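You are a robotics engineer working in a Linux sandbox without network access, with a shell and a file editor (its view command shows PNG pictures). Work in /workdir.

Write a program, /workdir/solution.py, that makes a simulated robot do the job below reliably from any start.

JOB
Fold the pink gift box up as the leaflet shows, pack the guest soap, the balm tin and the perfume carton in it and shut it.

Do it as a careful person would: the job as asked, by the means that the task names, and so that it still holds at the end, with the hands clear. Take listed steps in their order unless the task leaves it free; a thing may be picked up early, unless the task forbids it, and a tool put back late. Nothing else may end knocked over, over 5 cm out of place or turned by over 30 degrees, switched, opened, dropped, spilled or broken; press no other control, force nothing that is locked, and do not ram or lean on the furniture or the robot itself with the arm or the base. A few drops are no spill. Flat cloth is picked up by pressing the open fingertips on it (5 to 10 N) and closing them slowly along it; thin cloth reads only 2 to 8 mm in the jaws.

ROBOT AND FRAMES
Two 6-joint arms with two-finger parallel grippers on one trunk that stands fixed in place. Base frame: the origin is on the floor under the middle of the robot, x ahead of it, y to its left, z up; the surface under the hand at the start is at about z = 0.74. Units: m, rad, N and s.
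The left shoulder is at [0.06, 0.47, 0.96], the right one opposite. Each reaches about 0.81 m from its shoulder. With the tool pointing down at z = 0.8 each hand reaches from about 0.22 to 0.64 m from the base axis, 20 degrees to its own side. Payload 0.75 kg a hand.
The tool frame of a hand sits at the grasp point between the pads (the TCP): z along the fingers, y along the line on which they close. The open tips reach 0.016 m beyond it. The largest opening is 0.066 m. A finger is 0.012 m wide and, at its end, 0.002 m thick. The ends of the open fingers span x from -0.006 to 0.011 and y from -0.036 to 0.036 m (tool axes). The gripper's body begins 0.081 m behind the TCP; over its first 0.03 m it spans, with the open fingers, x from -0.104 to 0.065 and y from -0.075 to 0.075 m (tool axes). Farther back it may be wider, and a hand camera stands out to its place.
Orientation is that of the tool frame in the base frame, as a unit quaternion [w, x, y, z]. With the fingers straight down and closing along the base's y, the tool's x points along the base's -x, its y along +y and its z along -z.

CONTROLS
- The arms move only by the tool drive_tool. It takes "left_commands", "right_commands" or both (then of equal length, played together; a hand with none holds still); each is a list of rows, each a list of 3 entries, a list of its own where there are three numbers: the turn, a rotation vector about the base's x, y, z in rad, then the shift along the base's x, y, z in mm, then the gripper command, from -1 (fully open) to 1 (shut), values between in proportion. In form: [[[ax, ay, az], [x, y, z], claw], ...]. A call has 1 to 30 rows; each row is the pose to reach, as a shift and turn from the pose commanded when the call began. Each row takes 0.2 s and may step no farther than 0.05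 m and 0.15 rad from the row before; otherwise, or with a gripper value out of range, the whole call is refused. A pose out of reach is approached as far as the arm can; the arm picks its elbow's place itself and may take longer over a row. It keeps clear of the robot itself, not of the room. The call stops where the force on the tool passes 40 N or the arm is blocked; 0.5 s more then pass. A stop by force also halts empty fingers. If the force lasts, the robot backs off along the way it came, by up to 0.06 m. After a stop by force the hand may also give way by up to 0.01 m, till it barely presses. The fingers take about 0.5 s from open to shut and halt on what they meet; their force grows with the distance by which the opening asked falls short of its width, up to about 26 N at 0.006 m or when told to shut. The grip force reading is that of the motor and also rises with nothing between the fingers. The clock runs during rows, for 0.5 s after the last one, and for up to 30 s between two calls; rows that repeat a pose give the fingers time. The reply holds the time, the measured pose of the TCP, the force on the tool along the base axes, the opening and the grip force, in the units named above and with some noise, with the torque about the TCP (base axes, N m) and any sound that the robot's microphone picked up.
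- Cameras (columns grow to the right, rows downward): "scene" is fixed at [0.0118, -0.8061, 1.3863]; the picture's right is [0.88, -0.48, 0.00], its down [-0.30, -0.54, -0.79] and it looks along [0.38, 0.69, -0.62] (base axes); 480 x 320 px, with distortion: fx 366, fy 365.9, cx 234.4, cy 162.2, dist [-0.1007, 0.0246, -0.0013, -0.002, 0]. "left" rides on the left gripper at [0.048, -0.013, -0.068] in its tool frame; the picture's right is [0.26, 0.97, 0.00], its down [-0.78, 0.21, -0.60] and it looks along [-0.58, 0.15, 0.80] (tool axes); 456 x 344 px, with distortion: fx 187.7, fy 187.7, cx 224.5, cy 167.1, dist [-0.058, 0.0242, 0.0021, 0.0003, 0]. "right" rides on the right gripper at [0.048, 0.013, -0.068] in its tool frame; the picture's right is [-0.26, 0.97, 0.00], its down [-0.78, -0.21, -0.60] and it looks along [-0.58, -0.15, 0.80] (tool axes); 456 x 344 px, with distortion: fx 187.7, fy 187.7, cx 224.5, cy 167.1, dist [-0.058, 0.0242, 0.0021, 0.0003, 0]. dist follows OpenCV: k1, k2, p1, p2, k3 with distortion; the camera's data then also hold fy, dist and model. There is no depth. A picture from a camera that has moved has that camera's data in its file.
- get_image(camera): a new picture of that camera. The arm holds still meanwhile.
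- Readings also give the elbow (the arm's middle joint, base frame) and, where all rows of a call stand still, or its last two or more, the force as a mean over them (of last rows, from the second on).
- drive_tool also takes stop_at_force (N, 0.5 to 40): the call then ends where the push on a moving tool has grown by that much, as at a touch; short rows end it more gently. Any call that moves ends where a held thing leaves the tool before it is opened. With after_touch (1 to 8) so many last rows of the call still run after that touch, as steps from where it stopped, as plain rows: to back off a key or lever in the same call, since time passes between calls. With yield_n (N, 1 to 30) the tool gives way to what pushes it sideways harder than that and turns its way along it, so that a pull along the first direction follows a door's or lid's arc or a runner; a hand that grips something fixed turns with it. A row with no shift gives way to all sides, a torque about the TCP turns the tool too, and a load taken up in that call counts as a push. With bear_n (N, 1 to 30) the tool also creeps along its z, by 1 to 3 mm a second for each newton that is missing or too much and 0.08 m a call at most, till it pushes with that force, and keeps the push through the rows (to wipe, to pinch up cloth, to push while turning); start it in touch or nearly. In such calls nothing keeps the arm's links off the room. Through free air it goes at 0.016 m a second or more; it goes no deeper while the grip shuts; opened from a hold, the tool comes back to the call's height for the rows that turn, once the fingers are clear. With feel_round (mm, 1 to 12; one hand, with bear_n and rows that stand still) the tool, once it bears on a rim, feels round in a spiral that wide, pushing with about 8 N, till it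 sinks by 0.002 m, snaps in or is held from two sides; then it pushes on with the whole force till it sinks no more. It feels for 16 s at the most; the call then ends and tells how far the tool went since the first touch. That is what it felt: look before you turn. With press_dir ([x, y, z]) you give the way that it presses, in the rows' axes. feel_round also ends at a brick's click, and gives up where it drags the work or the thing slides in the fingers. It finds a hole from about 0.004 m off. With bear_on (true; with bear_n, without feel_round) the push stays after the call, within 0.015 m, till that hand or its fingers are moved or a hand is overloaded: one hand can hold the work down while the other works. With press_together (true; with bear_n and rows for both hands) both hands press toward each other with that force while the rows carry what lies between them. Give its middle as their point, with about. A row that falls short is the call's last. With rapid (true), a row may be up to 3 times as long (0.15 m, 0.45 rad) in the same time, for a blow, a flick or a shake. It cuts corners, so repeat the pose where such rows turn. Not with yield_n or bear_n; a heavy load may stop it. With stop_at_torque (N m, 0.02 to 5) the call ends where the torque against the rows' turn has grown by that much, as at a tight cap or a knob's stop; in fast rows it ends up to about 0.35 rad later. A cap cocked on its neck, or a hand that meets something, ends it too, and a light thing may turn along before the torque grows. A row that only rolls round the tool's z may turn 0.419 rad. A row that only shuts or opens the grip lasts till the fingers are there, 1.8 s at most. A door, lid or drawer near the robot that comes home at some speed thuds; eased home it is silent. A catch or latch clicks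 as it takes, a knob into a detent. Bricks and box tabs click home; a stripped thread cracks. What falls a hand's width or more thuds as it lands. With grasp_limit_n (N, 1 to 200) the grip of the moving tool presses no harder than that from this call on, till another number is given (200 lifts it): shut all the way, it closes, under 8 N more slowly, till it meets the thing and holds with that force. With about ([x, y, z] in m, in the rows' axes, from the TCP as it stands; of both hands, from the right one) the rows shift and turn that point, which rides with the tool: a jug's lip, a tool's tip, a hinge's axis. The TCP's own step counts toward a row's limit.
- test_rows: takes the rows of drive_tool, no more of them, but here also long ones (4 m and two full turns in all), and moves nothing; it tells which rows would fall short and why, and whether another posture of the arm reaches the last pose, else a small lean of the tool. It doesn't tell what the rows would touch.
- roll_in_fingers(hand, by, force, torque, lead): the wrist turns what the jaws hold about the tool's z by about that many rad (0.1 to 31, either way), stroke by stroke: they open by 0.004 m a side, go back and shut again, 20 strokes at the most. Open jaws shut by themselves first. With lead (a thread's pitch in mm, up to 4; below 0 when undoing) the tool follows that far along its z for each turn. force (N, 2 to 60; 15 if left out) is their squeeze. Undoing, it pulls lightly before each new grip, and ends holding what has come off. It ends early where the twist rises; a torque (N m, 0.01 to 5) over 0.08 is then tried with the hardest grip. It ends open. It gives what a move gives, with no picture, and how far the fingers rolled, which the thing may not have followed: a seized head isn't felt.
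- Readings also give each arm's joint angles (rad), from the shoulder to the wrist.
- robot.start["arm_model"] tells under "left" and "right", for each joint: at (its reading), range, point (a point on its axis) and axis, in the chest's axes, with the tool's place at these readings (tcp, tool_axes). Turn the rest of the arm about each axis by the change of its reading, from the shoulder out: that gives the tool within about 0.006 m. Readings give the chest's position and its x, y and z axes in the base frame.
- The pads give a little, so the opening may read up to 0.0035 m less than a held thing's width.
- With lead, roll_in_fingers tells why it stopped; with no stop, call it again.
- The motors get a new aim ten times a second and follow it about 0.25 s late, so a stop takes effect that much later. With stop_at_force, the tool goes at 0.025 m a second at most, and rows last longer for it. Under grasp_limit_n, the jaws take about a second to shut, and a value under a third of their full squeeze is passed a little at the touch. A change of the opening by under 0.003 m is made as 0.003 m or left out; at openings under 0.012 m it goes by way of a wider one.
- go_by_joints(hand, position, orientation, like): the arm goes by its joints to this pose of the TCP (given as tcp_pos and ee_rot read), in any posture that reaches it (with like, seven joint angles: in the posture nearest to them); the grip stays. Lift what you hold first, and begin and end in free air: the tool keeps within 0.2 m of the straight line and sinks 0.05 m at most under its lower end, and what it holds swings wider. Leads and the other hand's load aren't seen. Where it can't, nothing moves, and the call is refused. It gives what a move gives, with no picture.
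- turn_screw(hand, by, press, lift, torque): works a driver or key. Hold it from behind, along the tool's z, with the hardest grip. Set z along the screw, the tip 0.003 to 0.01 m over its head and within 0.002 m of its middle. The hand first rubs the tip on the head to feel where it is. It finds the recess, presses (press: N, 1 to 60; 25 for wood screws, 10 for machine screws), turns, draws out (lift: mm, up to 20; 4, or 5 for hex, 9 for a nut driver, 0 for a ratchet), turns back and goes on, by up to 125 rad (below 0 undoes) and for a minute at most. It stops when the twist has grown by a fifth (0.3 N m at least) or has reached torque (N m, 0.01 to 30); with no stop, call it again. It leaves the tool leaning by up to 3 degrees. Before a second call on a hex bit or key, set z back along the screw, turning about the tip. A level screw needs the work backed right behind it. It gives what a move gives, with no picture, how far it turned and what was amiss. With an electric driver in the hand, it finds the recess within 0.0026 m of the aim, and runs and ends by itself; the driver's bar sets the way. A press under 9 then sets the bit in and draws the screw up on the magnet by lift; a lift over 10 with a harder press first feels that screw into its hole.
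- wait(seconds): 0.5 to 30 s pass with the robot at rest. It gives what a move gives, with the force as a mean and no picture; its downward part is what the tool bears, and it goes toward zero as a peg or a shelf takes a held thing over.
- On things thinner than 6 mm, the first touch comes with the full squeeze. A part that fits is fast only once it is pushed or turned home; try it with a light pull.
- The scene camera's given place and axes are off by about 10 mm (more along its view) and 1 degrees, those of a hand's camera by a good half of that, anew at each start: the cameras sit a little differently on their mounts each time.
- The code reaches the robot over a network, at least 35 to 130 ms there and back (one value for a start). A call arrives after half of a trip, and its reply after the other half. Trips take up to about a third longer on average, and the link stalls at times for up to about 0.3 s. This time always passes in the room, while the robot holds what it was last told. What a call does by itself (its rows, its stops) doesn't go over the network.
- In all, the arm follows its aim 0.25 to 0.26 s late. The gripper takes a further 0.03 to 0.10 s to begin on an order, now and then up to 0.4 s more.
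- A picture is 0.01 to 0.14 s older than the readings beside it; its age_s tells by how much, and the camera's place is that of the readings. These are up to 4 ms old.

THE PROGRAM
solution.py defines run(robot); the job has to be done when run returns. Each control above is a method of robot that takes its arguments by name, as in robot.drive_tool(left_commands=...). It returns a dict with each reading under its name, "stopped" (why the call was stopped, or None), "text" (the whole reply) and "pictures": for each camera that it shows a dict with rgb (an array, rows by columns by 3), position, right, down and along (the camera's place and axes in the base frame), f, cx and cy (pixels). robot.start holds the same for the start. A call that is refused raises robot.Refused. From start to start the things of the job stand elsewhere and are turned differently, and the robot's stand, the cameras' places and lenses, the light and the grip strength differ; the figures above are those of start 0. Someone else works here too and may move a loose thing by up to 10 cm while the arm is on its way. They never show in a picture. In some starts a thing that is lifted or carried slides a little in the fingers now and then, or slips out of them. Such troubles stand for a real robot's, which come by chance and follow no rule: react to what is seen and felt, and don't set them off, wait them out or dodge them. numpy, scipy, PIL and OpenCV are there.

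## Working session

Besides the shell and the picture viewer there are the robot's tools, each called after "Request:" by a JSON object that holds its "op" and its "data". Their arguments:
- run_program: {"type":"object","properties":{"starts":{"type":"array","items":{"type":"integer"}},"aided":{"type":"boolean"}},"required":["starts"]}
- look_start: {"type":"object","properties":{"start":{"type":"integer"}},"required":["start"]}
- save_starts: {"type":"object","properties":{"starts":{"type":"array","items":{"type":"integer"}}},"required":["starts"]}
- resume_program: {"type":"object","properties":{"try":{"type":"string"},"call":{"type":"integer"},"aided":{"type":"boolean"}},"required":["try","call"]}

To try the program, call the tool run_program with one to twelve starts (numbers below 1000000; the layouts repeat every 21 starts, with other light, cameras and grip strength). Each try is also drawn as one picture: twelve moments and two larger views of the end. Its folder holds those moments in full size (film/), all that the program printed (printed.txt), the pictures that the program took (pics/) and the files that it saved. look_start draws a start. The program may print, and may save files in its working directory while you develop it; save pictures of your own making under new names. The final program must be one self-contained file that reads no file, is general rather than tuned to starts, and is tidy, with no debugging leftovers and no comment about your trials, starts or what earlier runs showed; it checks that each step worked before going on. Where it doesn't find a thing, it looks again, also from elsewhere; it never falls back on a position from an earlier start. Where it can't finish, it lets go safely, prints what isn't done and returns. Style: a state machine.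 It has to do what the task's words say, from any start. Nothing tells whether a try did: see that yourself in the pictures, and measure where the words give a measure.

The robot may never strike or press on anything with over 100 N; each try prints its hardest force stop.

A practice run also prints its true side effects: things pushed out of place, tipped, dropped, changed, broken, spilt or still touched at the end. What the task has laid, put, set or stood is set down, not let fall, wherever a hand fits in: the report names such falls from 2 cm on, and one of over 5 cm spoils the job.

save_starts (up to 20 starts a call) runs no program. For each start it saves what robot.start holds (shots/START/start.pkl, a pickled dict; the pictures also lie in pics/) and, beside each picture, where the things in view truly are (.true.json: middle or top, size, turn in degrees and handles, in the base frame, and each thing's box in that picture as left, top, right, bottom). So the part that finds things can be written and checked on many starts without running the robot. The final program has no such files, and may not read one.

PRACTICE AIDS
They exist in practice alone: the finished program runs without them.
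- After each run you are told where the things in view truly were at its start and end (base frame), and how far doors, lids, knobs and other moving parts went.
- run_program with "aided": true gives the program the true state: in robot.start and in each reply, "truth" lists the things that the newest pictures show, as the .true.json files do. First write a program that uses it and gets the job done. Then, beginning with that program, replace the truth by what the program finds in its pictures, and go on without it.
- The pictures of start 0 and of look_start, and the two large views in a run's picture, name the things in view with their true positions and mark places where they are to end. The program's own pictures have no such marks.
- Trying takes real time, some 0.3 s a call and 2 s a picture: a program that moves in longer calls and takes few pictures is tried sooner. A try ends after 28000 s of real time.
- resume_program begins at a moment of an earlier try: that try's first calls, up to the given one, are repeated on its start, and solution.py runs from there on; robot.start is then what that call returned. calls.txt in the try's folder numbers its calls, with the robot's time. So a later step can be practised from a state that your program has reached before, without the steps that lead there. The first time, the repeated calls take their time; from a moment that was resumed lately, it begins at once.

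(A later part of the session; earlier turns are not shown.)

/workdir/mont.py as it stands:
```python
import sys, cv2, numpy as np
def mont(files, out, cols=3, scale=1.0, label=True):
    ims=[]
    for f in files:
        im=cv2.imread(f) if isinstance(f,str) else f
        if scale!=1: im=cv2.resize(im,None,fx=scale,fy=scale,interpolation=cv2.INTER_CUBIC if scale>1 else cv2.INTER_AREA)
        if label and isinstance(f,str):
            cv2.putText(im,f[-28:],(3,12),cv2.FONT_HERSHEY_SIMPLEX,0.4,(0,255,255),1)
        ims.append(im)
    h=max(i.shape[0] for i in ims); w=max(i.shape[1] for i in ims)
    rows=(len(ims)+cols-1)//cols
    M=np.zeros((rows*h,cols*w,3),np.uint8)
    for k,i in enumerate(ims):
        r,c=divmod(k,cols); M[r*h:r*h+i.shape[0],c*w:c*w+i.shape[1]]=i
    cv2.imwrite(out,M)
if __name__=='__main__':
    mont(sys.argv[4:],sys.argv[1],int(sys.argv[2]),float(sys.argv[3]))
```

```bash
cd /workdir && cat src/50_job.py
```

```text
# ---------------------------------------------------------------- the job

# Viewpoints (distance, tilt, spin, lean, ahead) from which the arms are calibrated.
HIGH_VIEWS = ((520, 50, 0, 10, 0), (520, 5, -80, 0, 20), (380, 20, -45, 0, 0),
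              (330, 15, 0, 10, 0), (400, 35, 50, 10, 0))
LOW_VIEWS = ((290, 38, 0, 0, 0), (250, 55, 0, 5, 0), (230, 30, 45, 5, 0), (220, 8, 80, 0, 0),
             (220, 5, 0, 0, 0), (270, -15, -70, 0, 15), (220, 10, -90, 0, 0), (240, 30, -60, 0, 0))
ENDS = 1, -1
SIDES, WINGS = [("side", end) for end in ENDS], [("wing", end) for end in ENDS]
FRONT_EARS, BACK_EARS = [("front ear", end) for end in ENDS], [("back ear", end) for end in ENDS]
FRONT = ["front", "top", "inner"]
HARD_GRIP, LIGHT_GRIP = 200, 6


class Job:
    """The state machine: each state is a method that does one step and names the next state."""

    def __init__(self, robot):
        self.rig = Rig(robot)
        self.right, self.left = self.arms = self.rig.arms
        self.room, self.box, self.stages = Room(), None, []
        self.gifts, self.packed, self.sightings = {}, set(), []
        self.state, self.tries = "survey", Counter()

    def run(self):
        while self.state != "done":
            self.state = self.step()

    def step(self):
        return getattr(self, self.state)()

    def attempt(self, what, limit):
        self.tries[what] += 1
        if self.tries[what] > limit:
            raise GiveUp(f"{limit} tries failed at: {what}")
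        return self.tries[what] - 1

    # ---- moving

    def other(self, arm):
        return self.left if arm is self.right else self.right

    def hand_at(self, end):
        return self.right if facing(self.right, self.box.place[2]) == end else self.left

    def go(self, arm, *way, **options):
        """Move a hand through poses in the world; the other one, if it is idle, makes way."""
        other = self.other(arm)
        balls = np.array([hand_balls(pose) for pose in way])[:, :, None] - hand_balls(other.goal())
        gap = (norm(balls, axis=-1) - HAND_BALLS[:, 3] - HAND_BALLS[:, 3:]).min()
        if gap < 40 and other.goal().p[2] > 130:
            self.rest(other)
        self.rig.move({arm: way}, **options)

    def work(self, arm, *way, **options):
        """Move a hand through poses in the box frame."""
        self.go(arm, *[pose.at(self.box.place) for pose in way], **options)

    def work_both(self, right, left, step):
        self.rig.move({arm: [pose.at(self.box.place) for pose in way]
                       for arm, way in zip(self.arms, (right, left))}, step)

    def resting(self, arm):
        return viewpoint(arm, V(380, -330 * arm.side, 0), 420, 10, lean=10)

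    def rising(self, arm, height=100):
        pose = arm.goal()
        return [pose, pose.raised(max(height - pose.p[2], 0))]

    def rest(self, *arms):
        self.rig.move({arm: self.rising(arm) + [self.resting(arm)] for arm in arms})

    def pin(self, arm, pose, force):
        self.work(arm, pose.raised(70))
        self.work(arm, pose, pose.pushing(z=-force), step=12)

    # ---- looking

    def look(self, *unsure, at=(0, 20, 10)):
        """Measure the box from both hands; if the fit is poor, again from farther off."""
        for search, distance, tilt in ((False, 300, 38), (True, 420, 40), (True, 480, 30)):
            target = placed(V(at), self.box.place)[0]
            self.rig.move({arm: self.rising(arm) + [self.outlook(arm, target, distance, tilt)]
                           for arm in self.arms})
            if self.measure([panel.name for panel in PANELS[1:]] if search else unsure, search):
                return
        raise Trouble("the box doesn't look as it should")

    def outlook(self, arm, target, distance, tilt):
        poses = [viewpoint(arm, target, distance, tilt, lean=lean) for lean in (8, 0, 20, -10, 30)]
        return max(poses, key=lambda pose: min(self.room.margin(arm, pose), 30))

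    def measure(self, unsure, search=False):
        views = [self.rig.picture(arm) for arm in self.arms]
        box = measure_box(views, self.box, unsure, search)
        good = misfit(views, box) < 0.04
        if good:
            self.box = box
        return good

    def tour(self, arm, viewpoints, margin):
        """Pictures of the blank from those viewpoints at which the hand has room."""
        views = []
        for numbers in viewpoints:
            pose = viewpoint(arm, placed(V((0, 25, 0)), self.box.place)[0], *numbers)
            if self.room.margin(arm, pose) > margin:
                self.go(arm, pose, pose)
                views.append(self.rig.picture(arm))
        self.rest(arm)
        return views

    def calibrate(self, views):
        turn, origin = Rz(self.box.place[2]), self.box.place * V(1, 1, 0)
        group = [(view, (view.eye - origin) @ turn, turn.T @ view.axes)
                 for view in views if locate_camera(view, self.box)]
        if any(sum(view.arm is arm for view, _, _ in group) < 2 for arm in self.arms):
            raise Trouble("the flat box isn't seen well enough")
        self.box, miss = calibrate(self.arms, self.sightings + [group], self.box)
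        if miss > 2.5:
            raise Trouble("the pictures of the flat box disagree")
        self.sightings.append(group)

    def find_gifts(self, gifts, views=()):
        """Find the gifts in the views at hand, and in new ones from more and more places."""
        views, missing = list(views), list(gifts)
        for y, x in ((None, None), (330, 380), (170, 380), (450, 450), (250, 520)):
            if y:
                self.rig.move({arm: self.rising(arm, 160) + [self.outlook(arm, V(x, -y * arm.side, 0), 420, 10)]
                               for arm in self.arms})
                views = [self.rig.picture(arm) for arm in self.arms]
            found = {gift: find_gift(views, gift, self.room) for gift in missing}
            self.gifts.update({gift: place for gift, place in found.items() if place is not None})
            missing = [gift for gift in missing if found[gift] is None]
            if not missing:
                return
        raise Trouble(f"the {missing[0].name} is nowhere to be seen")

    # ---- getting ready

    def survey(self):
        """Find the blank, calibrate the arms on it and map the table."""
        self.attempt("finding the things", 3)
        for arm in sorted(self.arms, key=lambda arm: arm.side * arm.pose().p[1]):
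            self.rig.jump(arm, self.resting(arm))
        sides = [self.rig.picture(arm) for arm in self.arms]
        scene = self.rig.picture()
        self.rig.move({arm: [viewpoint(arm, V(390, -60, 0), 480, 40, lean=10)] for arm in self.arms})
        views = [self.rig.picture(arm) for arm in self.arms]
        self.box, self.sightings = find_blank(views + [scene]), []
        self.rest(self.left)
        for arm in self.arms:
            views += self.tour(arm, HIGH_VIEWS, 15)
            fit_mount(arm, [view for view in views if view.arm is arm])
        self.calibrate(views)
        views += sides
        for view in views:
            view.eye, view.axes = view.arm.eye(view.joints)
        if locate_camera(scene, self.box):
            views.append(scene)
        self.room = Room(find_table(views))
        self.room.leaflet = find_leaflet(views, self.box, self.room)
        self.find_gifts(GIFTS, views)
        self.stages = plan_stages(self.room, self.arms, self.box)
        return "clear"

    def gift_hand(self, gift):
        return self.right if gift is CARTON else self.left

    def clear(self):
        """Put aside any gift that lies where the box or the hands will be."""
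        boxes = [self.box] + [b.box.moved(a.box.place) for a, b in zip(self.stages, self.stages[1:])]
        keep_out = cKDTree(np.vstack([swept(self.room, *pair) for pair in zip(boxes, self.stages)]))
        for gift in sorted(GIFTS, key=lambda gift: -self.gifts[gift][0]):
            place, arm = self.gifts[gift], self.gift_hand(gift)
            handy = self.room.margin(arm, gift_grip(arm).at(turned_alike(gift, place))).max() > 20
            if gift_room(keep_out, gift, place) < 20 or not handy:
                if self.attempt("putting aside the " + gift.name, 99) > 3:
                    continue
                grip, place = self.pick(arm, gift)
                others = [self.gifts[other] for other in GIFTS if other is not gift]
                self.put(arm, gift, grip, place, choose_spot(self.room, keep_out, arm, grip, gift, place, others))
                self.rest(arm)
                return "clear"
        return "drag" if len(self.stages) == 4 else "turn"

    def spot_gift(self, arm, gift):
        """Measure a gift under the hand; tell if it is there."""
        place = find_gift([self.rig.picture(arm)], gift, self.room)
        if place is not None:
            self.gifts[gift] = place
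        return place is not None

    def pick(self, arm, gift):
        for _ in range(4):
            _, grip, place = choose_grip(self.room, arm, gift, self.gifts[gift])
            self.go(arm, *[grip.at(place).raised(70).opened(FULL_OPEN)] * 2)
            if not self.spot_gift(arm, gift):
                self.find_gifts([gift])
                continue
            shift = wrap(self.gifts[gift] - place, V(1e4, 1e4, 180)) * V(1, 1, gift is not TIN)
            if norm(shift) < 15:
                break
        else:
            raise Trouble(f"the {gift.name} isn't where it was seen")
        place = place + shift
        self.go(arm, grip.at(place).raised(25).opened(FULL_OPEN), grip.at(place).opened(gift.width + 18), step=15)
        self.go(arm, *[grip.at(place)] * 3, grasp_limit_n=LIGHT_GRIP)
        if abs(arm.width - gift.width) > 5:
            raise Trouble(f"the {gift.name} isn't in the fingers")
        return grip, place

    def put(self, arm, gift, grip, start, goal, floor=0):
        """Carry a gift no higher than is needed and set it down."""
        things = np.vstack([self.box.edges()[0]] + [placed(gift_corners(other), self.gifts[other])
                                                    for other in GIFTS if other is not gift])
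        aside = cKDTree(np.linspace(start[:2], goal[:2], 40)).query(things[:, :2])[0]
        height = 10 + np.max(things[:, 2] - np.interp(aside, (55, 60, 130, 131), (0, 50, 50, 500)), initial=0)
        self.go(arm, grip.at(start).raised(height), grip.at(goal).raised(height), carrying=True, step=20)
        down = grip.at(goal).raised(floor)
        self.go(arm, down.raised(6), down, down, carrying=True, step=12)
        down = down.opened(arm.width + (7 if floor else 16))
        self.go(arm, down, down, down)
        self.go(arm, down.raised(50), *[down.raised(70).opened(FULL_OPEN)] * 3)
        self.gifts[gift] = goal
        if not floor and not self.spot_gift(arm, gift):
            self.find_gifts([gift])

    def in_place(self):
        """Whether the box lies well enough for the next stage."""
        stage = self.stages[0]
        planned, actual = (min(self.room.margin(arm, pose.at(place)) for arm, pose in stage.poses)
                           for place in (stage.box.place, self.box.place))
        off = wrap(self.box.place - stage.box.place, V(1e4, 1e4, 360))
        return actual > min(planned - 6, 18) and norm(off[:2]) < 20 and abs(off[2]) < 6

    def drag(self):
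        """Slide the flat blank into place under the fingertips of both hands."""
        self.look()
        if self.in_place():
            return "sharpen"
        self.attempt("sliding the flat box into place", 7)
        start = self.box.place
        places = [p for p in route(self.room, self.box, self.stages[0].box.place) if abs(p[2] - start[2]) < 56]
        turn = places[-1][2] - start[2]
        places = V(start, *places, places[-1] + np.clip(turn, -4, 4) * UP)
        ways = {}
        for arm in self.arms:
            spot = V(0, 40, 4) + Rz(-start[2] - turn / 2) @ V(0, -78 * arm.side, 0)
            tips = placed(V(spot), places)[:, 0]
            poses = [touch(arm, tip, 75 * arm.side, 28) for tip in tips]
            pulls = 4.5 * unit(np.diff(tips, axis=0)) - 7 * UP
            self.go(arm, poses[0].raised(40))
            ways[arm] = [poses[0], poses[0].pushing(z=-7), poses[0].pushing(*pulls[0]),
                         *[pose.pushing(*pull) for pose, pull in zip(poses[1:], pulls)],
                         poses[-1].pushing(z=-7), poses[-1], poses[-1].raised(50)]
        self.rig.move(ways, step=12, abreast=True)
        self.box = self.box.moved(places[-2])
        return "drag"

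    def sharpen(self):
        """Calibrate again from close by, in postures like those of the work."""
        self.attempt("calibrating the arms", 3)
        self.rest(self.left)
        self.calibrate([view for arm in self.arms for view in self.tour(arm, LOW_VIEWS, 20)])
        self.stages.pop(0)
        self.look()
        return "sides"

    def turn(self):
        """Carry the box by a side wall to the place of the next stage."""
        goal = self.stages[0].box.place
        if self.in_place():
            self.lean = self.stages.pop(0).lean
            return ("flap", "wings", "hook")[len(self.stages)]
        self.attempt("turning the box", 9)
        arm = self.left if wrap(goal[2]) + wrap(self.box.place[2]) < 30 else self.right
        grip = side_grip(arm, -1, self.box["side", -1])
        places = route(self.room, self.box, goal)
        self.rest(self.other(arm))
        self.work(arm, grip.opened(30).raised(50), grip.opened(30))
        self.work(arm, grip, grip, grip, grasp_limit_n=HARD_GRIP)
        self.go(arm, *[grip.raised(3).at(place) for place in [self.box.place] + places], step=15)
        self.box = self.box.moved(places[-1])
        self.work(arm, grip, *[grip.opened(30)] * 3, grip.opened(30).raised(50))
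        self.look(("side", -1))
        return "turn"

    # ---- folding

    def prise(self, arm, leaf, inset, lift):
        """Lever a flat panel's edge off the table, by the friction of a finger against it."""
        width, level = min(leaf.depth + inset + 8, FULL_OPEN), np.degrees(2.8 / (leaf.depth + inset))
        down = leaf.lever(arm, inset, level, width)
        self.work(arm, down.raised(67))
        self.work(arm, down.raised(15), down, down.pushing(z=-PRISE), step=10)
        shut = leaf.lever(arm, inset, level, leaf.depth + inset - 1).opened(0).pushing(z=-PRISE)
        self.work(arm, *[shut] * 4, step=2, grasp_limit_n=7)
        width = max(arm.width, leaf.depth)
        tilts = np.r_[np.linspace(level, level - lift, 8), level - 5]
        self.work(arm, *[leaf.lever(arm, inset, tilt, width).opened(0).pushing(z=-PRISE) for tilt in tilts], step=10)
        free = leaf.lever(arm, inset, level - 5, min(width + 7, FULL_OPEN))
        self.work(arm, *[free.pushing(z=-PRISE)] * 3, free, free.raised(25), grasp_limit_n=HARD_GRIP)
        self.work(arm, down.raised(70))

    def swing(self, arm, leaf, angle, radius=0.7, extra=0, last_tilt=25):
        """Slip a fingertip under a prised panel and fold it over by an angle; it springs back."""
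        self.work(arm, leaf.wedge(arm, leaf.depth + 10, 60), leaf.wedge(arm, leaf.depth + 6, 15))
        self.work(arm, leaf.wedge(arm, leaf.depth + 4, 0), leaf.wedge(arm, leaf.depth + 4, 0, 0, -2),
                  leaf.wedge(arm, leaf.depth - 10, 0, 3, -1), step=5)
        way = [leaf.under(arm, a, radius * leaf.depth, 1.5 + a / 60 + np.interp(a, (130, 145), (0, extra)),
                          np.interp(a, (50, 110), (42, last_tilt))) for a in np.linspace(20, angle, 14)]
        self.work(arm, *way, step=8)
        self.work(arm, *[pose.pushing() for pose in way[:1:-1]], leaf.wedge(arm, leaf.depth + 10, 70), step=15)

    def fold(self, arm, leaf, angle, extra=0):
        """One step toward creasing a panel: prise it if it is flat, else swing it over."""
        self.attempt(f"folding the {leaf.name}", 8)
        if self.box[leaf.name] < 8:
            self.prise(arm, leaf, 6, 22)
            self.prise(arm, leaf, 14, 26)
            self.box[leaf.name] = 12
        else:
            self.pin(self.other(arm), leaf.pin(self.other(arm)), 18)
            self.swing(arm, leaf, angle, extra=extra)
            self.box[leaf.name] = 0.575 * min(angle, 172) - 9
        self.look(leaf.name, at=(leaf.hinge[0] / 3, leaf.hinge[1] * 0.7, 10))

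    def sides(self):
        for end in ENDS:
            if self.box["side", end] < 58:
                self.fold(self.hand_at(end), side_leaf(end), 141)
                return "sides"
        return "ears"

    def ears(self):
        for end in ENDS:
            due = [(name, way, angle) for name, way, angle in (("front ear", -1, 150), ("back ear", 1, 160))
                   if self.box[name, end] < 62]
            if due:
                self.attempt("folding the ears", 6)
                for name, way, angle in due:
                    self.fold_ear(self.hand_at(end), end, way, angle)
                    self.box[name, end] = 0.575 * angle - 9
                self.look(("side", end), *[(name, end) for name, _, _ in due], at=(40 * end, 0, 10))
                return "ears"
        return "clear"

    def fold_ear(self, arm, end, way, angle):
        grip = ear_grip(arm, end, way, self.box["back ear" if way > 0 else "front ear", end], self.box["side", end])
        rest = 0.575 * angle - 9
        self.work(arm, grip.opened(30).raised(60), grip.opened(30), step=20)
        self.work(arm, grip, grip, grip, grasp_limit_n=20)
        self.work(arm, *[ear_grip(arm, end, way, a) for a in np.linspace(0, angle, 10)], step=12)
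        self.work(arm, *[ear_grip(arm, end, way, a) for a in np.linspace(angle, rest, 5)])
        free = ear_grip(arm, end, way, rest).opened(24)
        self.work(arm, free, free, free, free.raised(60), grasp_limit_n=HARD_GRIP)

    def hook(self):
        """Crease the top of the front wall beforehand, so that it will hook over the ears."""
        right, left = self.arms
        if self.box["top"] + self.box["inner"] > 62:
            return "roll"
        self.attempt("creasing the top of the front wall", 8)
        if self.box["top"] + self.box["inner"] < 8:
            self.prise(right, INNER_LEAF, 6, 22)
            self.prise(right, INNER_LEAF, 14, 26)
            self.box["inner"] = 10
            self.look("inner", at=(0, -50, 10))
        else:
            self.pin(left, TOP_LEAF.pin(left), 20)
            self.swing(right, TOP_LEAF, 50, last_tilt=42)
            self.swing(right, TOP_LEAF._replace(width=0), 155, 0.52, 3, 42)
            self.box["top"] = 74
            self.look("top", "front", at=(0, -50, 10))
        return "hook"

    def land(self, end):
        self.work(self.left, brace(self.left, end, FULL_OPEN, 75))
        self.work(self.left, brace(self.left, end, FULL_OPEN), brace(self.left, end, FULL_OPEN, 4, BRACE), step=12)

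    def draw(self, end):
        self.work(self.left, *[brace(self.left, end, width, 4, BRACE) for width in np.r_[np.linspace(66, 39, 8), 39]])

    def leave(self, end):
        self.work(self.left, *[brace(self.left, end, width, height)
                               for width, height in ((39, 4), (44, 7), (52, 8), (60, 8), (60, 75))], step=20)

    def roll(self):
        """Stand the front wall up and hook its top over one ear, then over the other."""
        right, left = self.arms
        self.attempt("rolling the front wall over the ears", 4)
        if self.box["front"] < 8:
            self.pin(left, touch(left, (25, 36, 4), -90, 44), 18)
            self.work(right, nip(right, 0, 30, 70), nip(right, 0, 30), step=20)
            self.work(right, *[nip(right, 0)] * 4, *[nip(right, a, force=3) for a in (10, 20, 30, 38)], step=10)
            self.work(right, nip(right, 14), *[nip(right, 14, 30)] * 3, nip(right, 14, 30, 60), step=20)
            self.box["front"] = 12
            self.look("front", at=(0, -30, 10))
        self.land(1)
        self.work(right, before_front(right, -150, 45), before_front(right, -135, 10))
        self.work(right, before_front(right, -115, 2), before_front(right, -100, 2),
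                  before_front(right, -88, 3).pushing(y=2), front_push(right, 22, 3),
                  front_push(right, 40, 4), front_push(right, 55, 4.5), step=8)
        self.draw(1)
        self.work(right, front_push(right, 60, 4.5), front_push(right, 75, 5), front_push(right, 88, 6.5), step=8)
        self.work(right, *[front_roll(right, -22, 30, 10, 20).pushing(y=5.5)] * 2, step=5)
        self.work(right, *[front_roll(right, -22, 30, 0, 20).pushing(y=4, z=-12)] * 2, step=5)
        self.leave(1)
        self.land(-1)
        self.work(right, *[front_roll(right, -22, 30, 8, 20).pushing(y=5.5)] * 2, step=5)
        self.draw(-1)
        self.work(right, front_roll(right, -12, 30).pushing(y=4, z=-3),
                  front_roll(right, 5, 28).pushing(y=1, z=-10), step=5)
        self.leave(-1)
        self.rest(left)
        for dip, height in ((22, 24), (40, 21), (60, 20), (75, 18)):
            self.work(right, *[front_roll(right, dip, height).pushing(z=-12)] * 2, step=4)
        return "lock"

    def lock(self):
        """Pinch the inner wall against the front wall until its tabs snap into their slots."""
        right = self.right
        pinch = touch(right, (0, -50, 13), 90, 0)
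        self.work(right, *[pinch] * 5, step=20)
        for _ in range(4):
            if right.width < 11.5:
                break
            low = pinch.raised(-7)
            self.work(right, *[pinch.opened(26)] * 3, *[low.opened(26).pushing(z=-8)] * 2)
            self.work(right, *[low] * 4)
        self.work(right, *[pinch.raised(-1).pushing(z=-6)] * 2)
        self.work(right, *[pinch.opened(30)] * 3, pinch.opened(30).raised(77), step=20)
        for names, angle in ((SIDES, 88), (FRONT_EARS, 90), (["front"], 89), (["top"], 81), (["inner"], 98)):
            for name in names:
                self.box[name] = angle
        self.look("front", "top", "inner", *SIDES)
        if min(self.box[name] for name in SIDES + ["front"]) < 82:
            raise GiveUp("front")
        return "clear"

    def wings(self):
        for end in ENDS:
            if self.box["wing", end] < 80:
                self.fold(self.hand_at(end), wing_leaf(end, self.lean), 178, 2)
                return "wings"
        return "clear"

    def flap(self):
        if self.box["flap"] < 48:
            self.fold(self.left, FLAP_LEAF, 125)
            return "flap"
        return "back"

    def back(self):
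        """Tip the box to get a finger under the lid, and fold the back wall up."""
        right, left = self.arms
        if self.box["back"] > 20:
            return "pack"
        self.attempt("folding the back wall", 3)
        grip = front_grip(right)
        self.work(right, grip.opened(34).raised(50), grip.opened(34), step=20)
        self.work(right, *[grip] * 4, front_grip(right, 8), front_grip(right, 16), step=5, grasp_limit_n=HARD_GRIP)
        self.work(left, behind_lid(left, 270, 120), behind_lid(left, 250, 50), behind_lid(left, 230, 12), behind_lid(left, 170, 14), step=20)
        self.work(right, front_grip(right, 8), grip, grip.pushing(z=-10), step=5)
        way = [lid_push(left, back, 8, out, 55, 0, 1.5)
               for back, out in ((15, 75), (30, 60), (45, 45), (60, 45), (75, 45), (90, 45))]
        self.work(left, *way, step=12)
        self.work(left, *[pose.pushing() for pose in way[:0:-1]], behind_lid(left, 230, 60), behind_lid(left, 240, 130), step=20)
        self.work(right, grip, *[grip.opened(34)] * 3, grip.opened(34).raised(50))
        self.box["back"] = 38
        self.look("back", "lid", at=(0, 50, 40))
        return "back"

    # ---- packing and shutting

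    def pack(self):
        for gift in GIFTS:
            if gift not in self.packed:
                self.attempt("packing the " + gift.name, 5)
                arm = self.gift_hand(gift)
                self.rest(*self.arms)
                grip, place = self.pick(arm, gift)
                berth = placed(V(BERTH[gift]), self.box.place)[0] + self.box.place[2] * UP
                self.put(arm, gift, grip, place, berth, CARD)
                self.rig.picture(arm)
                self.go(arm, *self.rising(arm, 160))
                self.packed.add(gift)
                self.look(at=(0, 30, 40))
                return "pack"
        return "shut"

    def shut(self):
        """Raise the lid, press its flap in behind the front wall and press the lid home."""
        right, left = self.arms
        self.attempt("shutting the lid", 1)
        self.work(right, rim_hold(right, z=75), grasp_limit_n=HARD_GRIP)
        self.work(right, rim_hold(right), rim_hold(right).pushing(z=-16), step=10)
        self.work(left, behind_lid(left, 240, 150), behind_lid(left, 230, 60), lid_push(left, 20, 0, 56, 55), grasp_limit_n=HARD_GRIP)
        self.work(left, *[lid_push(left, back, lid, 56, *hand) for back, lid, *hand in (
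            (45, 3, 55, 30, 1), (60, 5, 55, 46, 1.4), (75, 6, 58, 56, 1.4), (90, 8, 60, 62, 1.6),
            (90, 25, 60, 62, 2), (90, 50, 46, 62, 2))], step=8)
        self.work(left, lid_push(left, 90, 51, 56, 46, 62))
        self.work(right, rim_hold(right), rim_hold(right, -43, 52), rim_hold(right, -80, 53),
                  before_flap(right, -95, 80), step=10)
        self.work(right, viewpoint(right, V(0, -20, 40), 230, 55, lean=5))
        self.box["back"], self.box["lid"] = 90, 51
        for lid in (64, None):
            self.measure(["back", "lid"])
            pose = left.pose()
            tip = pose.p + pose.R @ V(2.5, -pose.width / 2 - 1, TIP) - self.box.place * V(1, 1, 0)
            x, y, z = tip @ Rz(self.box.place[2])
            out = np.hypot(y - WALL_Y, z - 42.5)
            if lid:
                self.work(left, *[straddle(left, lid, x, out)] * 2, step=5)
                self.box["back"], self.box["lid"] = 90, lid
        lid = self.box["lid"] + self.box["back"] - 90

        def hold(angle, y=0, z=0):
            return straddle(left, angle, x, out).pushing(y=-y, z=-z)

        flap = self.box["flap"]
        self.work(right, before_flap(right, -95, 80))
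        self.work(right, flap_push(right, lid, flap, off=10), flap_push(right, lid, flap), step=5)
        self.work_both([flap_push(right, lid, a, 4) for a in (78, 92, 106)],
                       [hold(64, y) for y in (0, 0, 1, 2, 3)], 4)
        self.work_both([flap_push(right, a, 106, 4) for a in np.linspace(lid, 77, 9)],
                       [hold(64 + (79 - lid) * t, 3, t) for t in np.linspace(0, 1, 9)], 100)
        self.work_both([before_flap(right, -48, 47).pushing(y=3), before_flap(right, -56, 50), before_flap(right, -70, 58)],
                       [hold(84, 3, 5), hold(84, 3, 5), hold(86, 1, 5), hold(88, 0, 5)], 4)
        self.work(right, before_flap(right, -110, 80))
        self.work(left, hold(90, 0, 6), step=5)
        self.work(left, hold(90), hold(82), step=2)
        self.box["back"], self.box["lid"], self.box["flap"] = 88, 92, 88
        self.look("back", "lid", at=(0, 0, 30))
        return "done"


PRISE, BRACE = 13, 18


def run(robot):
    Job(robot).run()
```

```bash
cd /workdir && cat dev/wrap.py dev/x1.py d.sh mk.sh L.py; ./d.sh 46 7
```

```text
# ======== development only ========
import pickle, glob, time, copy, traceback
np.set_printoptions(precision=1,suppress=True,linewidth=200)
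import builtins
OUT=[]
def print(*a):
    t=' '.join(map(str,a)); OUT.append(t); open('detail.txt','a').write(t+'\n')
LOG=[]; TRUTH={}; SNAP={}; LAST={}
def tplace(t): return V(t['centre'][0]*1000,t['centre'][1]*1000,t['yaw'])
def tname(n): return 'pink gift box '+({'front':'front wall','top':'wall top','inner':'inner wall','back':'back wall','flap':'lid flap'}.get(n,n) if isinstance(n,str) else ('right ' if n[1]>0 else 'left ')+n[0].replace('wing','lid wing'))
def short(n): return n if isinstance(n,str) else ''.join(w[0] for w in n[0].split())+'+-'[n[1]<0]
def note(r):
    LAST.update({k:v for k,v in r.items() if k!='pictures'})
    for t in r.get('truth') or []: TRUTH[t['name']]=t
    if r.get('heard'): print('   heard',r['heard'])
    if r.get('stopped'): print('   STOP',r['stopped'][:110],[f'{f.name}:{f.lineno}' for f in traceback.extract_stack()[-8:-4]])
_call=Rig.call
def call(self,tool,**k):
    r=_call(self,tool,**k); note(r); LOG.append(dict(tool=tool,k=k,r=r,truth=dict(TRUTH))); return r
Rig.call=call
def key(r): return (round(r['clock'],1),tuple(r['left_tcp_pos']))
_step=Job.step
def step(self):
    robot=self.rig.robot; self.rig.robot=None; s=self.sightings
    if self.state not in ('survey','clear','drag','sharpen','plan'): self.sightings=[]
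    SNAP[key(LAST)]=pickle.dumps(freeze(self)); self.rig.robot=robot; self.sightings=s
    print(f'[{len(LOG)}] {LAST["clock"]:.1f} {self.state}')
    if self.state==globals().get('STOP'): return 'done'
    return _step(self)
Job.step=step
def tbox(T=TRUTH): return Box(np.r_[tplace(T['pink gift box']),[T.get(tname(p.name),{}).get('now',0) for p in PANELS[1:]]])
SEEN={}
def state():
    if 'pink gift box' not in TRUTH: return ''
    b=tbox(); t=TRUTH['pink gift box']; o=''
    for n,v in [('@',tuple(int(round(x)) for x in b.place)),('tilt',t.get('tilt'))]+[(short(p.name),round(b[p.name])) for p in PANELS[1:]]:
        if SEEN.get(n,0)!=v and (n in('@','tilt') or abs(SEEN.get(n,0)-v)>1): o+=f' {n}={v}'.replace(', ',','); SEEN[n]=v
    return o
_mb=measure_box
def measure_box(views,box,unsure,search=False):
    b=_mb(views,box,unsure,search); m=misfit(views,b)
    LOG[-1]['look']=dict(cams=[(v.eye,v.axes) for v in views],prior=box.values.copy(),unsure=list(unsure),search=search,out=b.values.copy())
    if 'pink gift box' in TRUTH:
        t=tbox(); e=wrap(b.values-t.values)
        print(f'  LOOK err{e[:3]} mis {m:.3f}',' '.join(f'{short(p.name)} {b[p.name]:.0f}/{t[p.name]:.0f}' for p in PANELS[1:] if (p.name in unsure and not search) or abs(b[p.name]-t[p.name])>4),'|'+state())
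    else: print(f'  LOOK {b.place} mis {m:.3f}',' '.join(f'{short(n)} {b[n]:.0f}' for n in unsure))
    return b
_cal=calibrate
def calibrate(arms,s,blank):
    b,m=_cal(arms,s,blank); print('  CAL',[len(g) for g in s],round(m,2),b.place-(tbox().place if TRUTH else 0),*[np.degrees(a.offset) for a in arms]); return b,m
_fg=find_gift
def find_gift(v,g,room):
    p=_fg(v,g,room)
    if v: print('  GIFT',g.name,p,'' if p is None or g.name not in TRUTH else wrap(p-tplace(TRUTH[g.name]),V(1e4,1e4,180)))
    return p
_move=Rig.move
def move(self,ways,*a,**k):
    try: _move(self,ways,*a,**k)
    finally:
        f=[x for x in traceback.extract_stack()[:-1] if x.name not in('go','work','work_both')][-1]; o=f'    .{len(LOG)-1} {f.name}:{f.lineno}'
        pl=JOB.box.place if JOB.box else ZERO; B=Rz(pl[2])
        for arm in ways:
            P,G=arm.pose(),arm.goal(); o+=f' {arm.name[0]}{(P.p+TIP*P.R[:,2]-pl*V(1,1,0))@B} e{(P.p+TIP*P.R[:,2]-G.p-TIP*G.R[:,2])@B} w{arm.width:.1f}'
        print(' '.join(o.split()).replace('[ ','['),'|'+state())
Rig.move=move
def freeze(o):
    import io
    class P(pickle.Pickler):
        def persistent_id(s,x): return x.__name__ if isinstance(x,type) and globals().get(x.__name__) is x else ('G',x.name) if isinstance(x,Gift) else None
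    f=io.BytesIO(); P(f).dump(o); return f.getvalue()
def thaw(b):
    import io
    class U(pickle.Unpickler):
        def persistent_load(s,n): return globals()[n] if isinstance(n,str) else [g for g in GIFTS if g.name==n[1]][0]
    return U(io.BytesIO(b)).load()
def run(robot):
    note(robot.start); LOG.append(dict(tool='start',r=robot.start,truth=dict(TRUTH))); t0=time.process_time()
    if robot.start['clock']>0:
        S=pickle.load(open(f'/workdir/runs/{FROM}/snap.pkl','rb')); k=min(S,key=lambda k:abs(k[0]-robot.start['clock'])); print('resume',k,robot.start['clock'])
        job=thaw(pickle.loads(S[k])); job.rig.robot=robot; LAST.setdefault('left_tcp_pos',k[1])
        if 'AT' in globals(): job.state=AT
    else: job=Job(robot)
    globals()['JOB']=job
    try:
        job.run()
        if 'after' in globals(): after(job)
    finally:
        print('calls',len(LOG),'pics',sum(l['tool']=='get_image' for l in LOG),'cpu',round(time.process_time()-t0),'clock',LAST['clock'])
        builtins.print('\n'.join([o for o in OUT if o[0]!='.'][-4:]))
        job.rig.robot=None; SNAP[(1e9,0)]=pickle.dumps(freeze(job)) if globals().get('KEEP') else None
        pickle.dump(LOG,open('log.pkl','wb')); pickle.dump(SNAP,open('snap.pkl','wb'))
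STOP='hook'
#!/bin/bash
# d.sh RUN START [from to]: overview, or details between two calls
f=$(ls /workdir/runs/$(printf %03d $1)_start$2/detail.txt)
if [ -z "$3" ]; then grep -v '^\.' $f; else awk -v a=$3 -v b=$4 '{ if (match($0,/^[.[][0-9]+/)) n=substr($0,2,RLENGTH-1)+0; if (n>=a && n<=b) print }' $f; fi
#!/bin/bash
# usage: mk.sh files... -> solution.py
cat "$@" > /workdir/solution.py; python3 -m py_compile /workdir/solution.py
import glob,json,pickle,time,sys,os
for _f in sorted(glob.glob('/workdir/src/*.py')): exec(compile(open(_f).read(),_f,'exec'))
from mont import mont
np.set_printoptions(precision=1,suppress=True,linewidth=200)
def load(n,s='*'): return pickle.load(open(glob.glob(f'/workdir/runs/{n:03d}_start{s}/log.pkl')[0],'rb'))
def shot(i):
    S=pickle.load(open(f'/workdir/shots/{i}/start.pkl','rb')); T={}
    for f in glob.glob(f'/workdir/shots/{i}/pics/*.true.json'):
        for t in json.load(open(f))['things']: T[t['name']]=t
    return S,T
def tplace(t): return V(t['centre'][0]*1000,t['centre'][1]*1000,t['yaw'])
def views_of(L,arms=None):
    arms=arms or [Arm(h,L[0]['r']) for h in('right','left')]; vs=[]
    for l in L[1:]:
        for a in arms: a.read(l['r'])
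        for c,d in l['r']['pictures'].items(): v=View(d,{a.name:a for a in arms}.get(c)); v.d=d; v.truth=l['truth']; vs.append(v)
    return arms,vs
def bgr(v):
    d=v.d; K=V((d['f'],0,d['cx']),(0,d['fy'],d['cy']),(0,0,1)); return cv2.undistort(d['rgb'],K,d['dist'])[...,::-1].copy()
def classes(v):
    im=bgr(v)//2
    for m,c in((v.table,(160,80,0)),(v.pink,(120,60,255)),(v.paper,(255,255,255)),(v.gifts[SOAP],(0,255,0)),(v.gifts[TIN],(0,220,255)),(v.gifts[CARTON],(255,0,200))): im[m]=c
    return im
def draw(v,polys,im=None,z=1,err=np.zeros(6),col=(0,255,0)):
    im=cv2.resize(bgr(v),None,fx=z,fy=z,interpolation=cv2.INTER_CUBIC) if im is None else im
    cv2.polylines(im,[np.int32(16*((v.pixels(p,err)+.5)*z-.5)) for p in polys],True,col,1,cv2.LINE_AA,4); return im
[1] 0.0 survey
  CAL [12] 0.86 [-7.4  1.9  0.5] [-0.5 -0.4  0.6  2.1  1.1  2.8] [ 0.2 -0.5  0.6  0.4  1.4 -2. ]
  GIFT guest soap [487.6 290.7  77. ] [-9.4  5.7 -2. ]
  GIFT perfume carton [ 471.4 -240.3   -8.8] [-5.6  0.7 -0.8]
  GIFT balm tin [391.5 259.2   8. ] [-5.5  3.2 24. ]
[32] 42.6 clear
  GIFT perfume carton [ 470.7 -239.1   -8. ] [-6.3  1.9  0. ]
  GIFT perfume carton [ 495.1 -300.5   89.5] [-7.9  0.5 -0.5]
[42] 66.0 clear
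  GIFT balm tin [390.9 259.   15.5] [-6.1  3.  31.5]
  GIFT balm tin [561.6 382.2  20.8] [ -5.4   3.2 -18.2]
[52] 86.2 clear
[52] 86.2 drag
  LOOK err[-6.2  0.7  0.3] mis 0.000  |
[58] 100.5 drag
  LOOK err[-7.2  0.8  0. ] mis 0.000  |
[61] 102.9 sharpen
  CAL [12, 14] 0.82 [-6.9  1.2  0.1] [-0.3 -0.4  0.4  1.9  1.2  3.3] [ 0.1 -0.4  0.6  0.5  1.4 -2.1]
  LOOK err[-7.3  1.8  0. ] mis 0.000  |
[95] 152.9 sides
  LOOK err[-7.7  0.9 -0.4] mis 0.001 s+ 4/4 |
[110] 191.5 sides
calls 119 pics 41 cpu 6 clock 221.1
```

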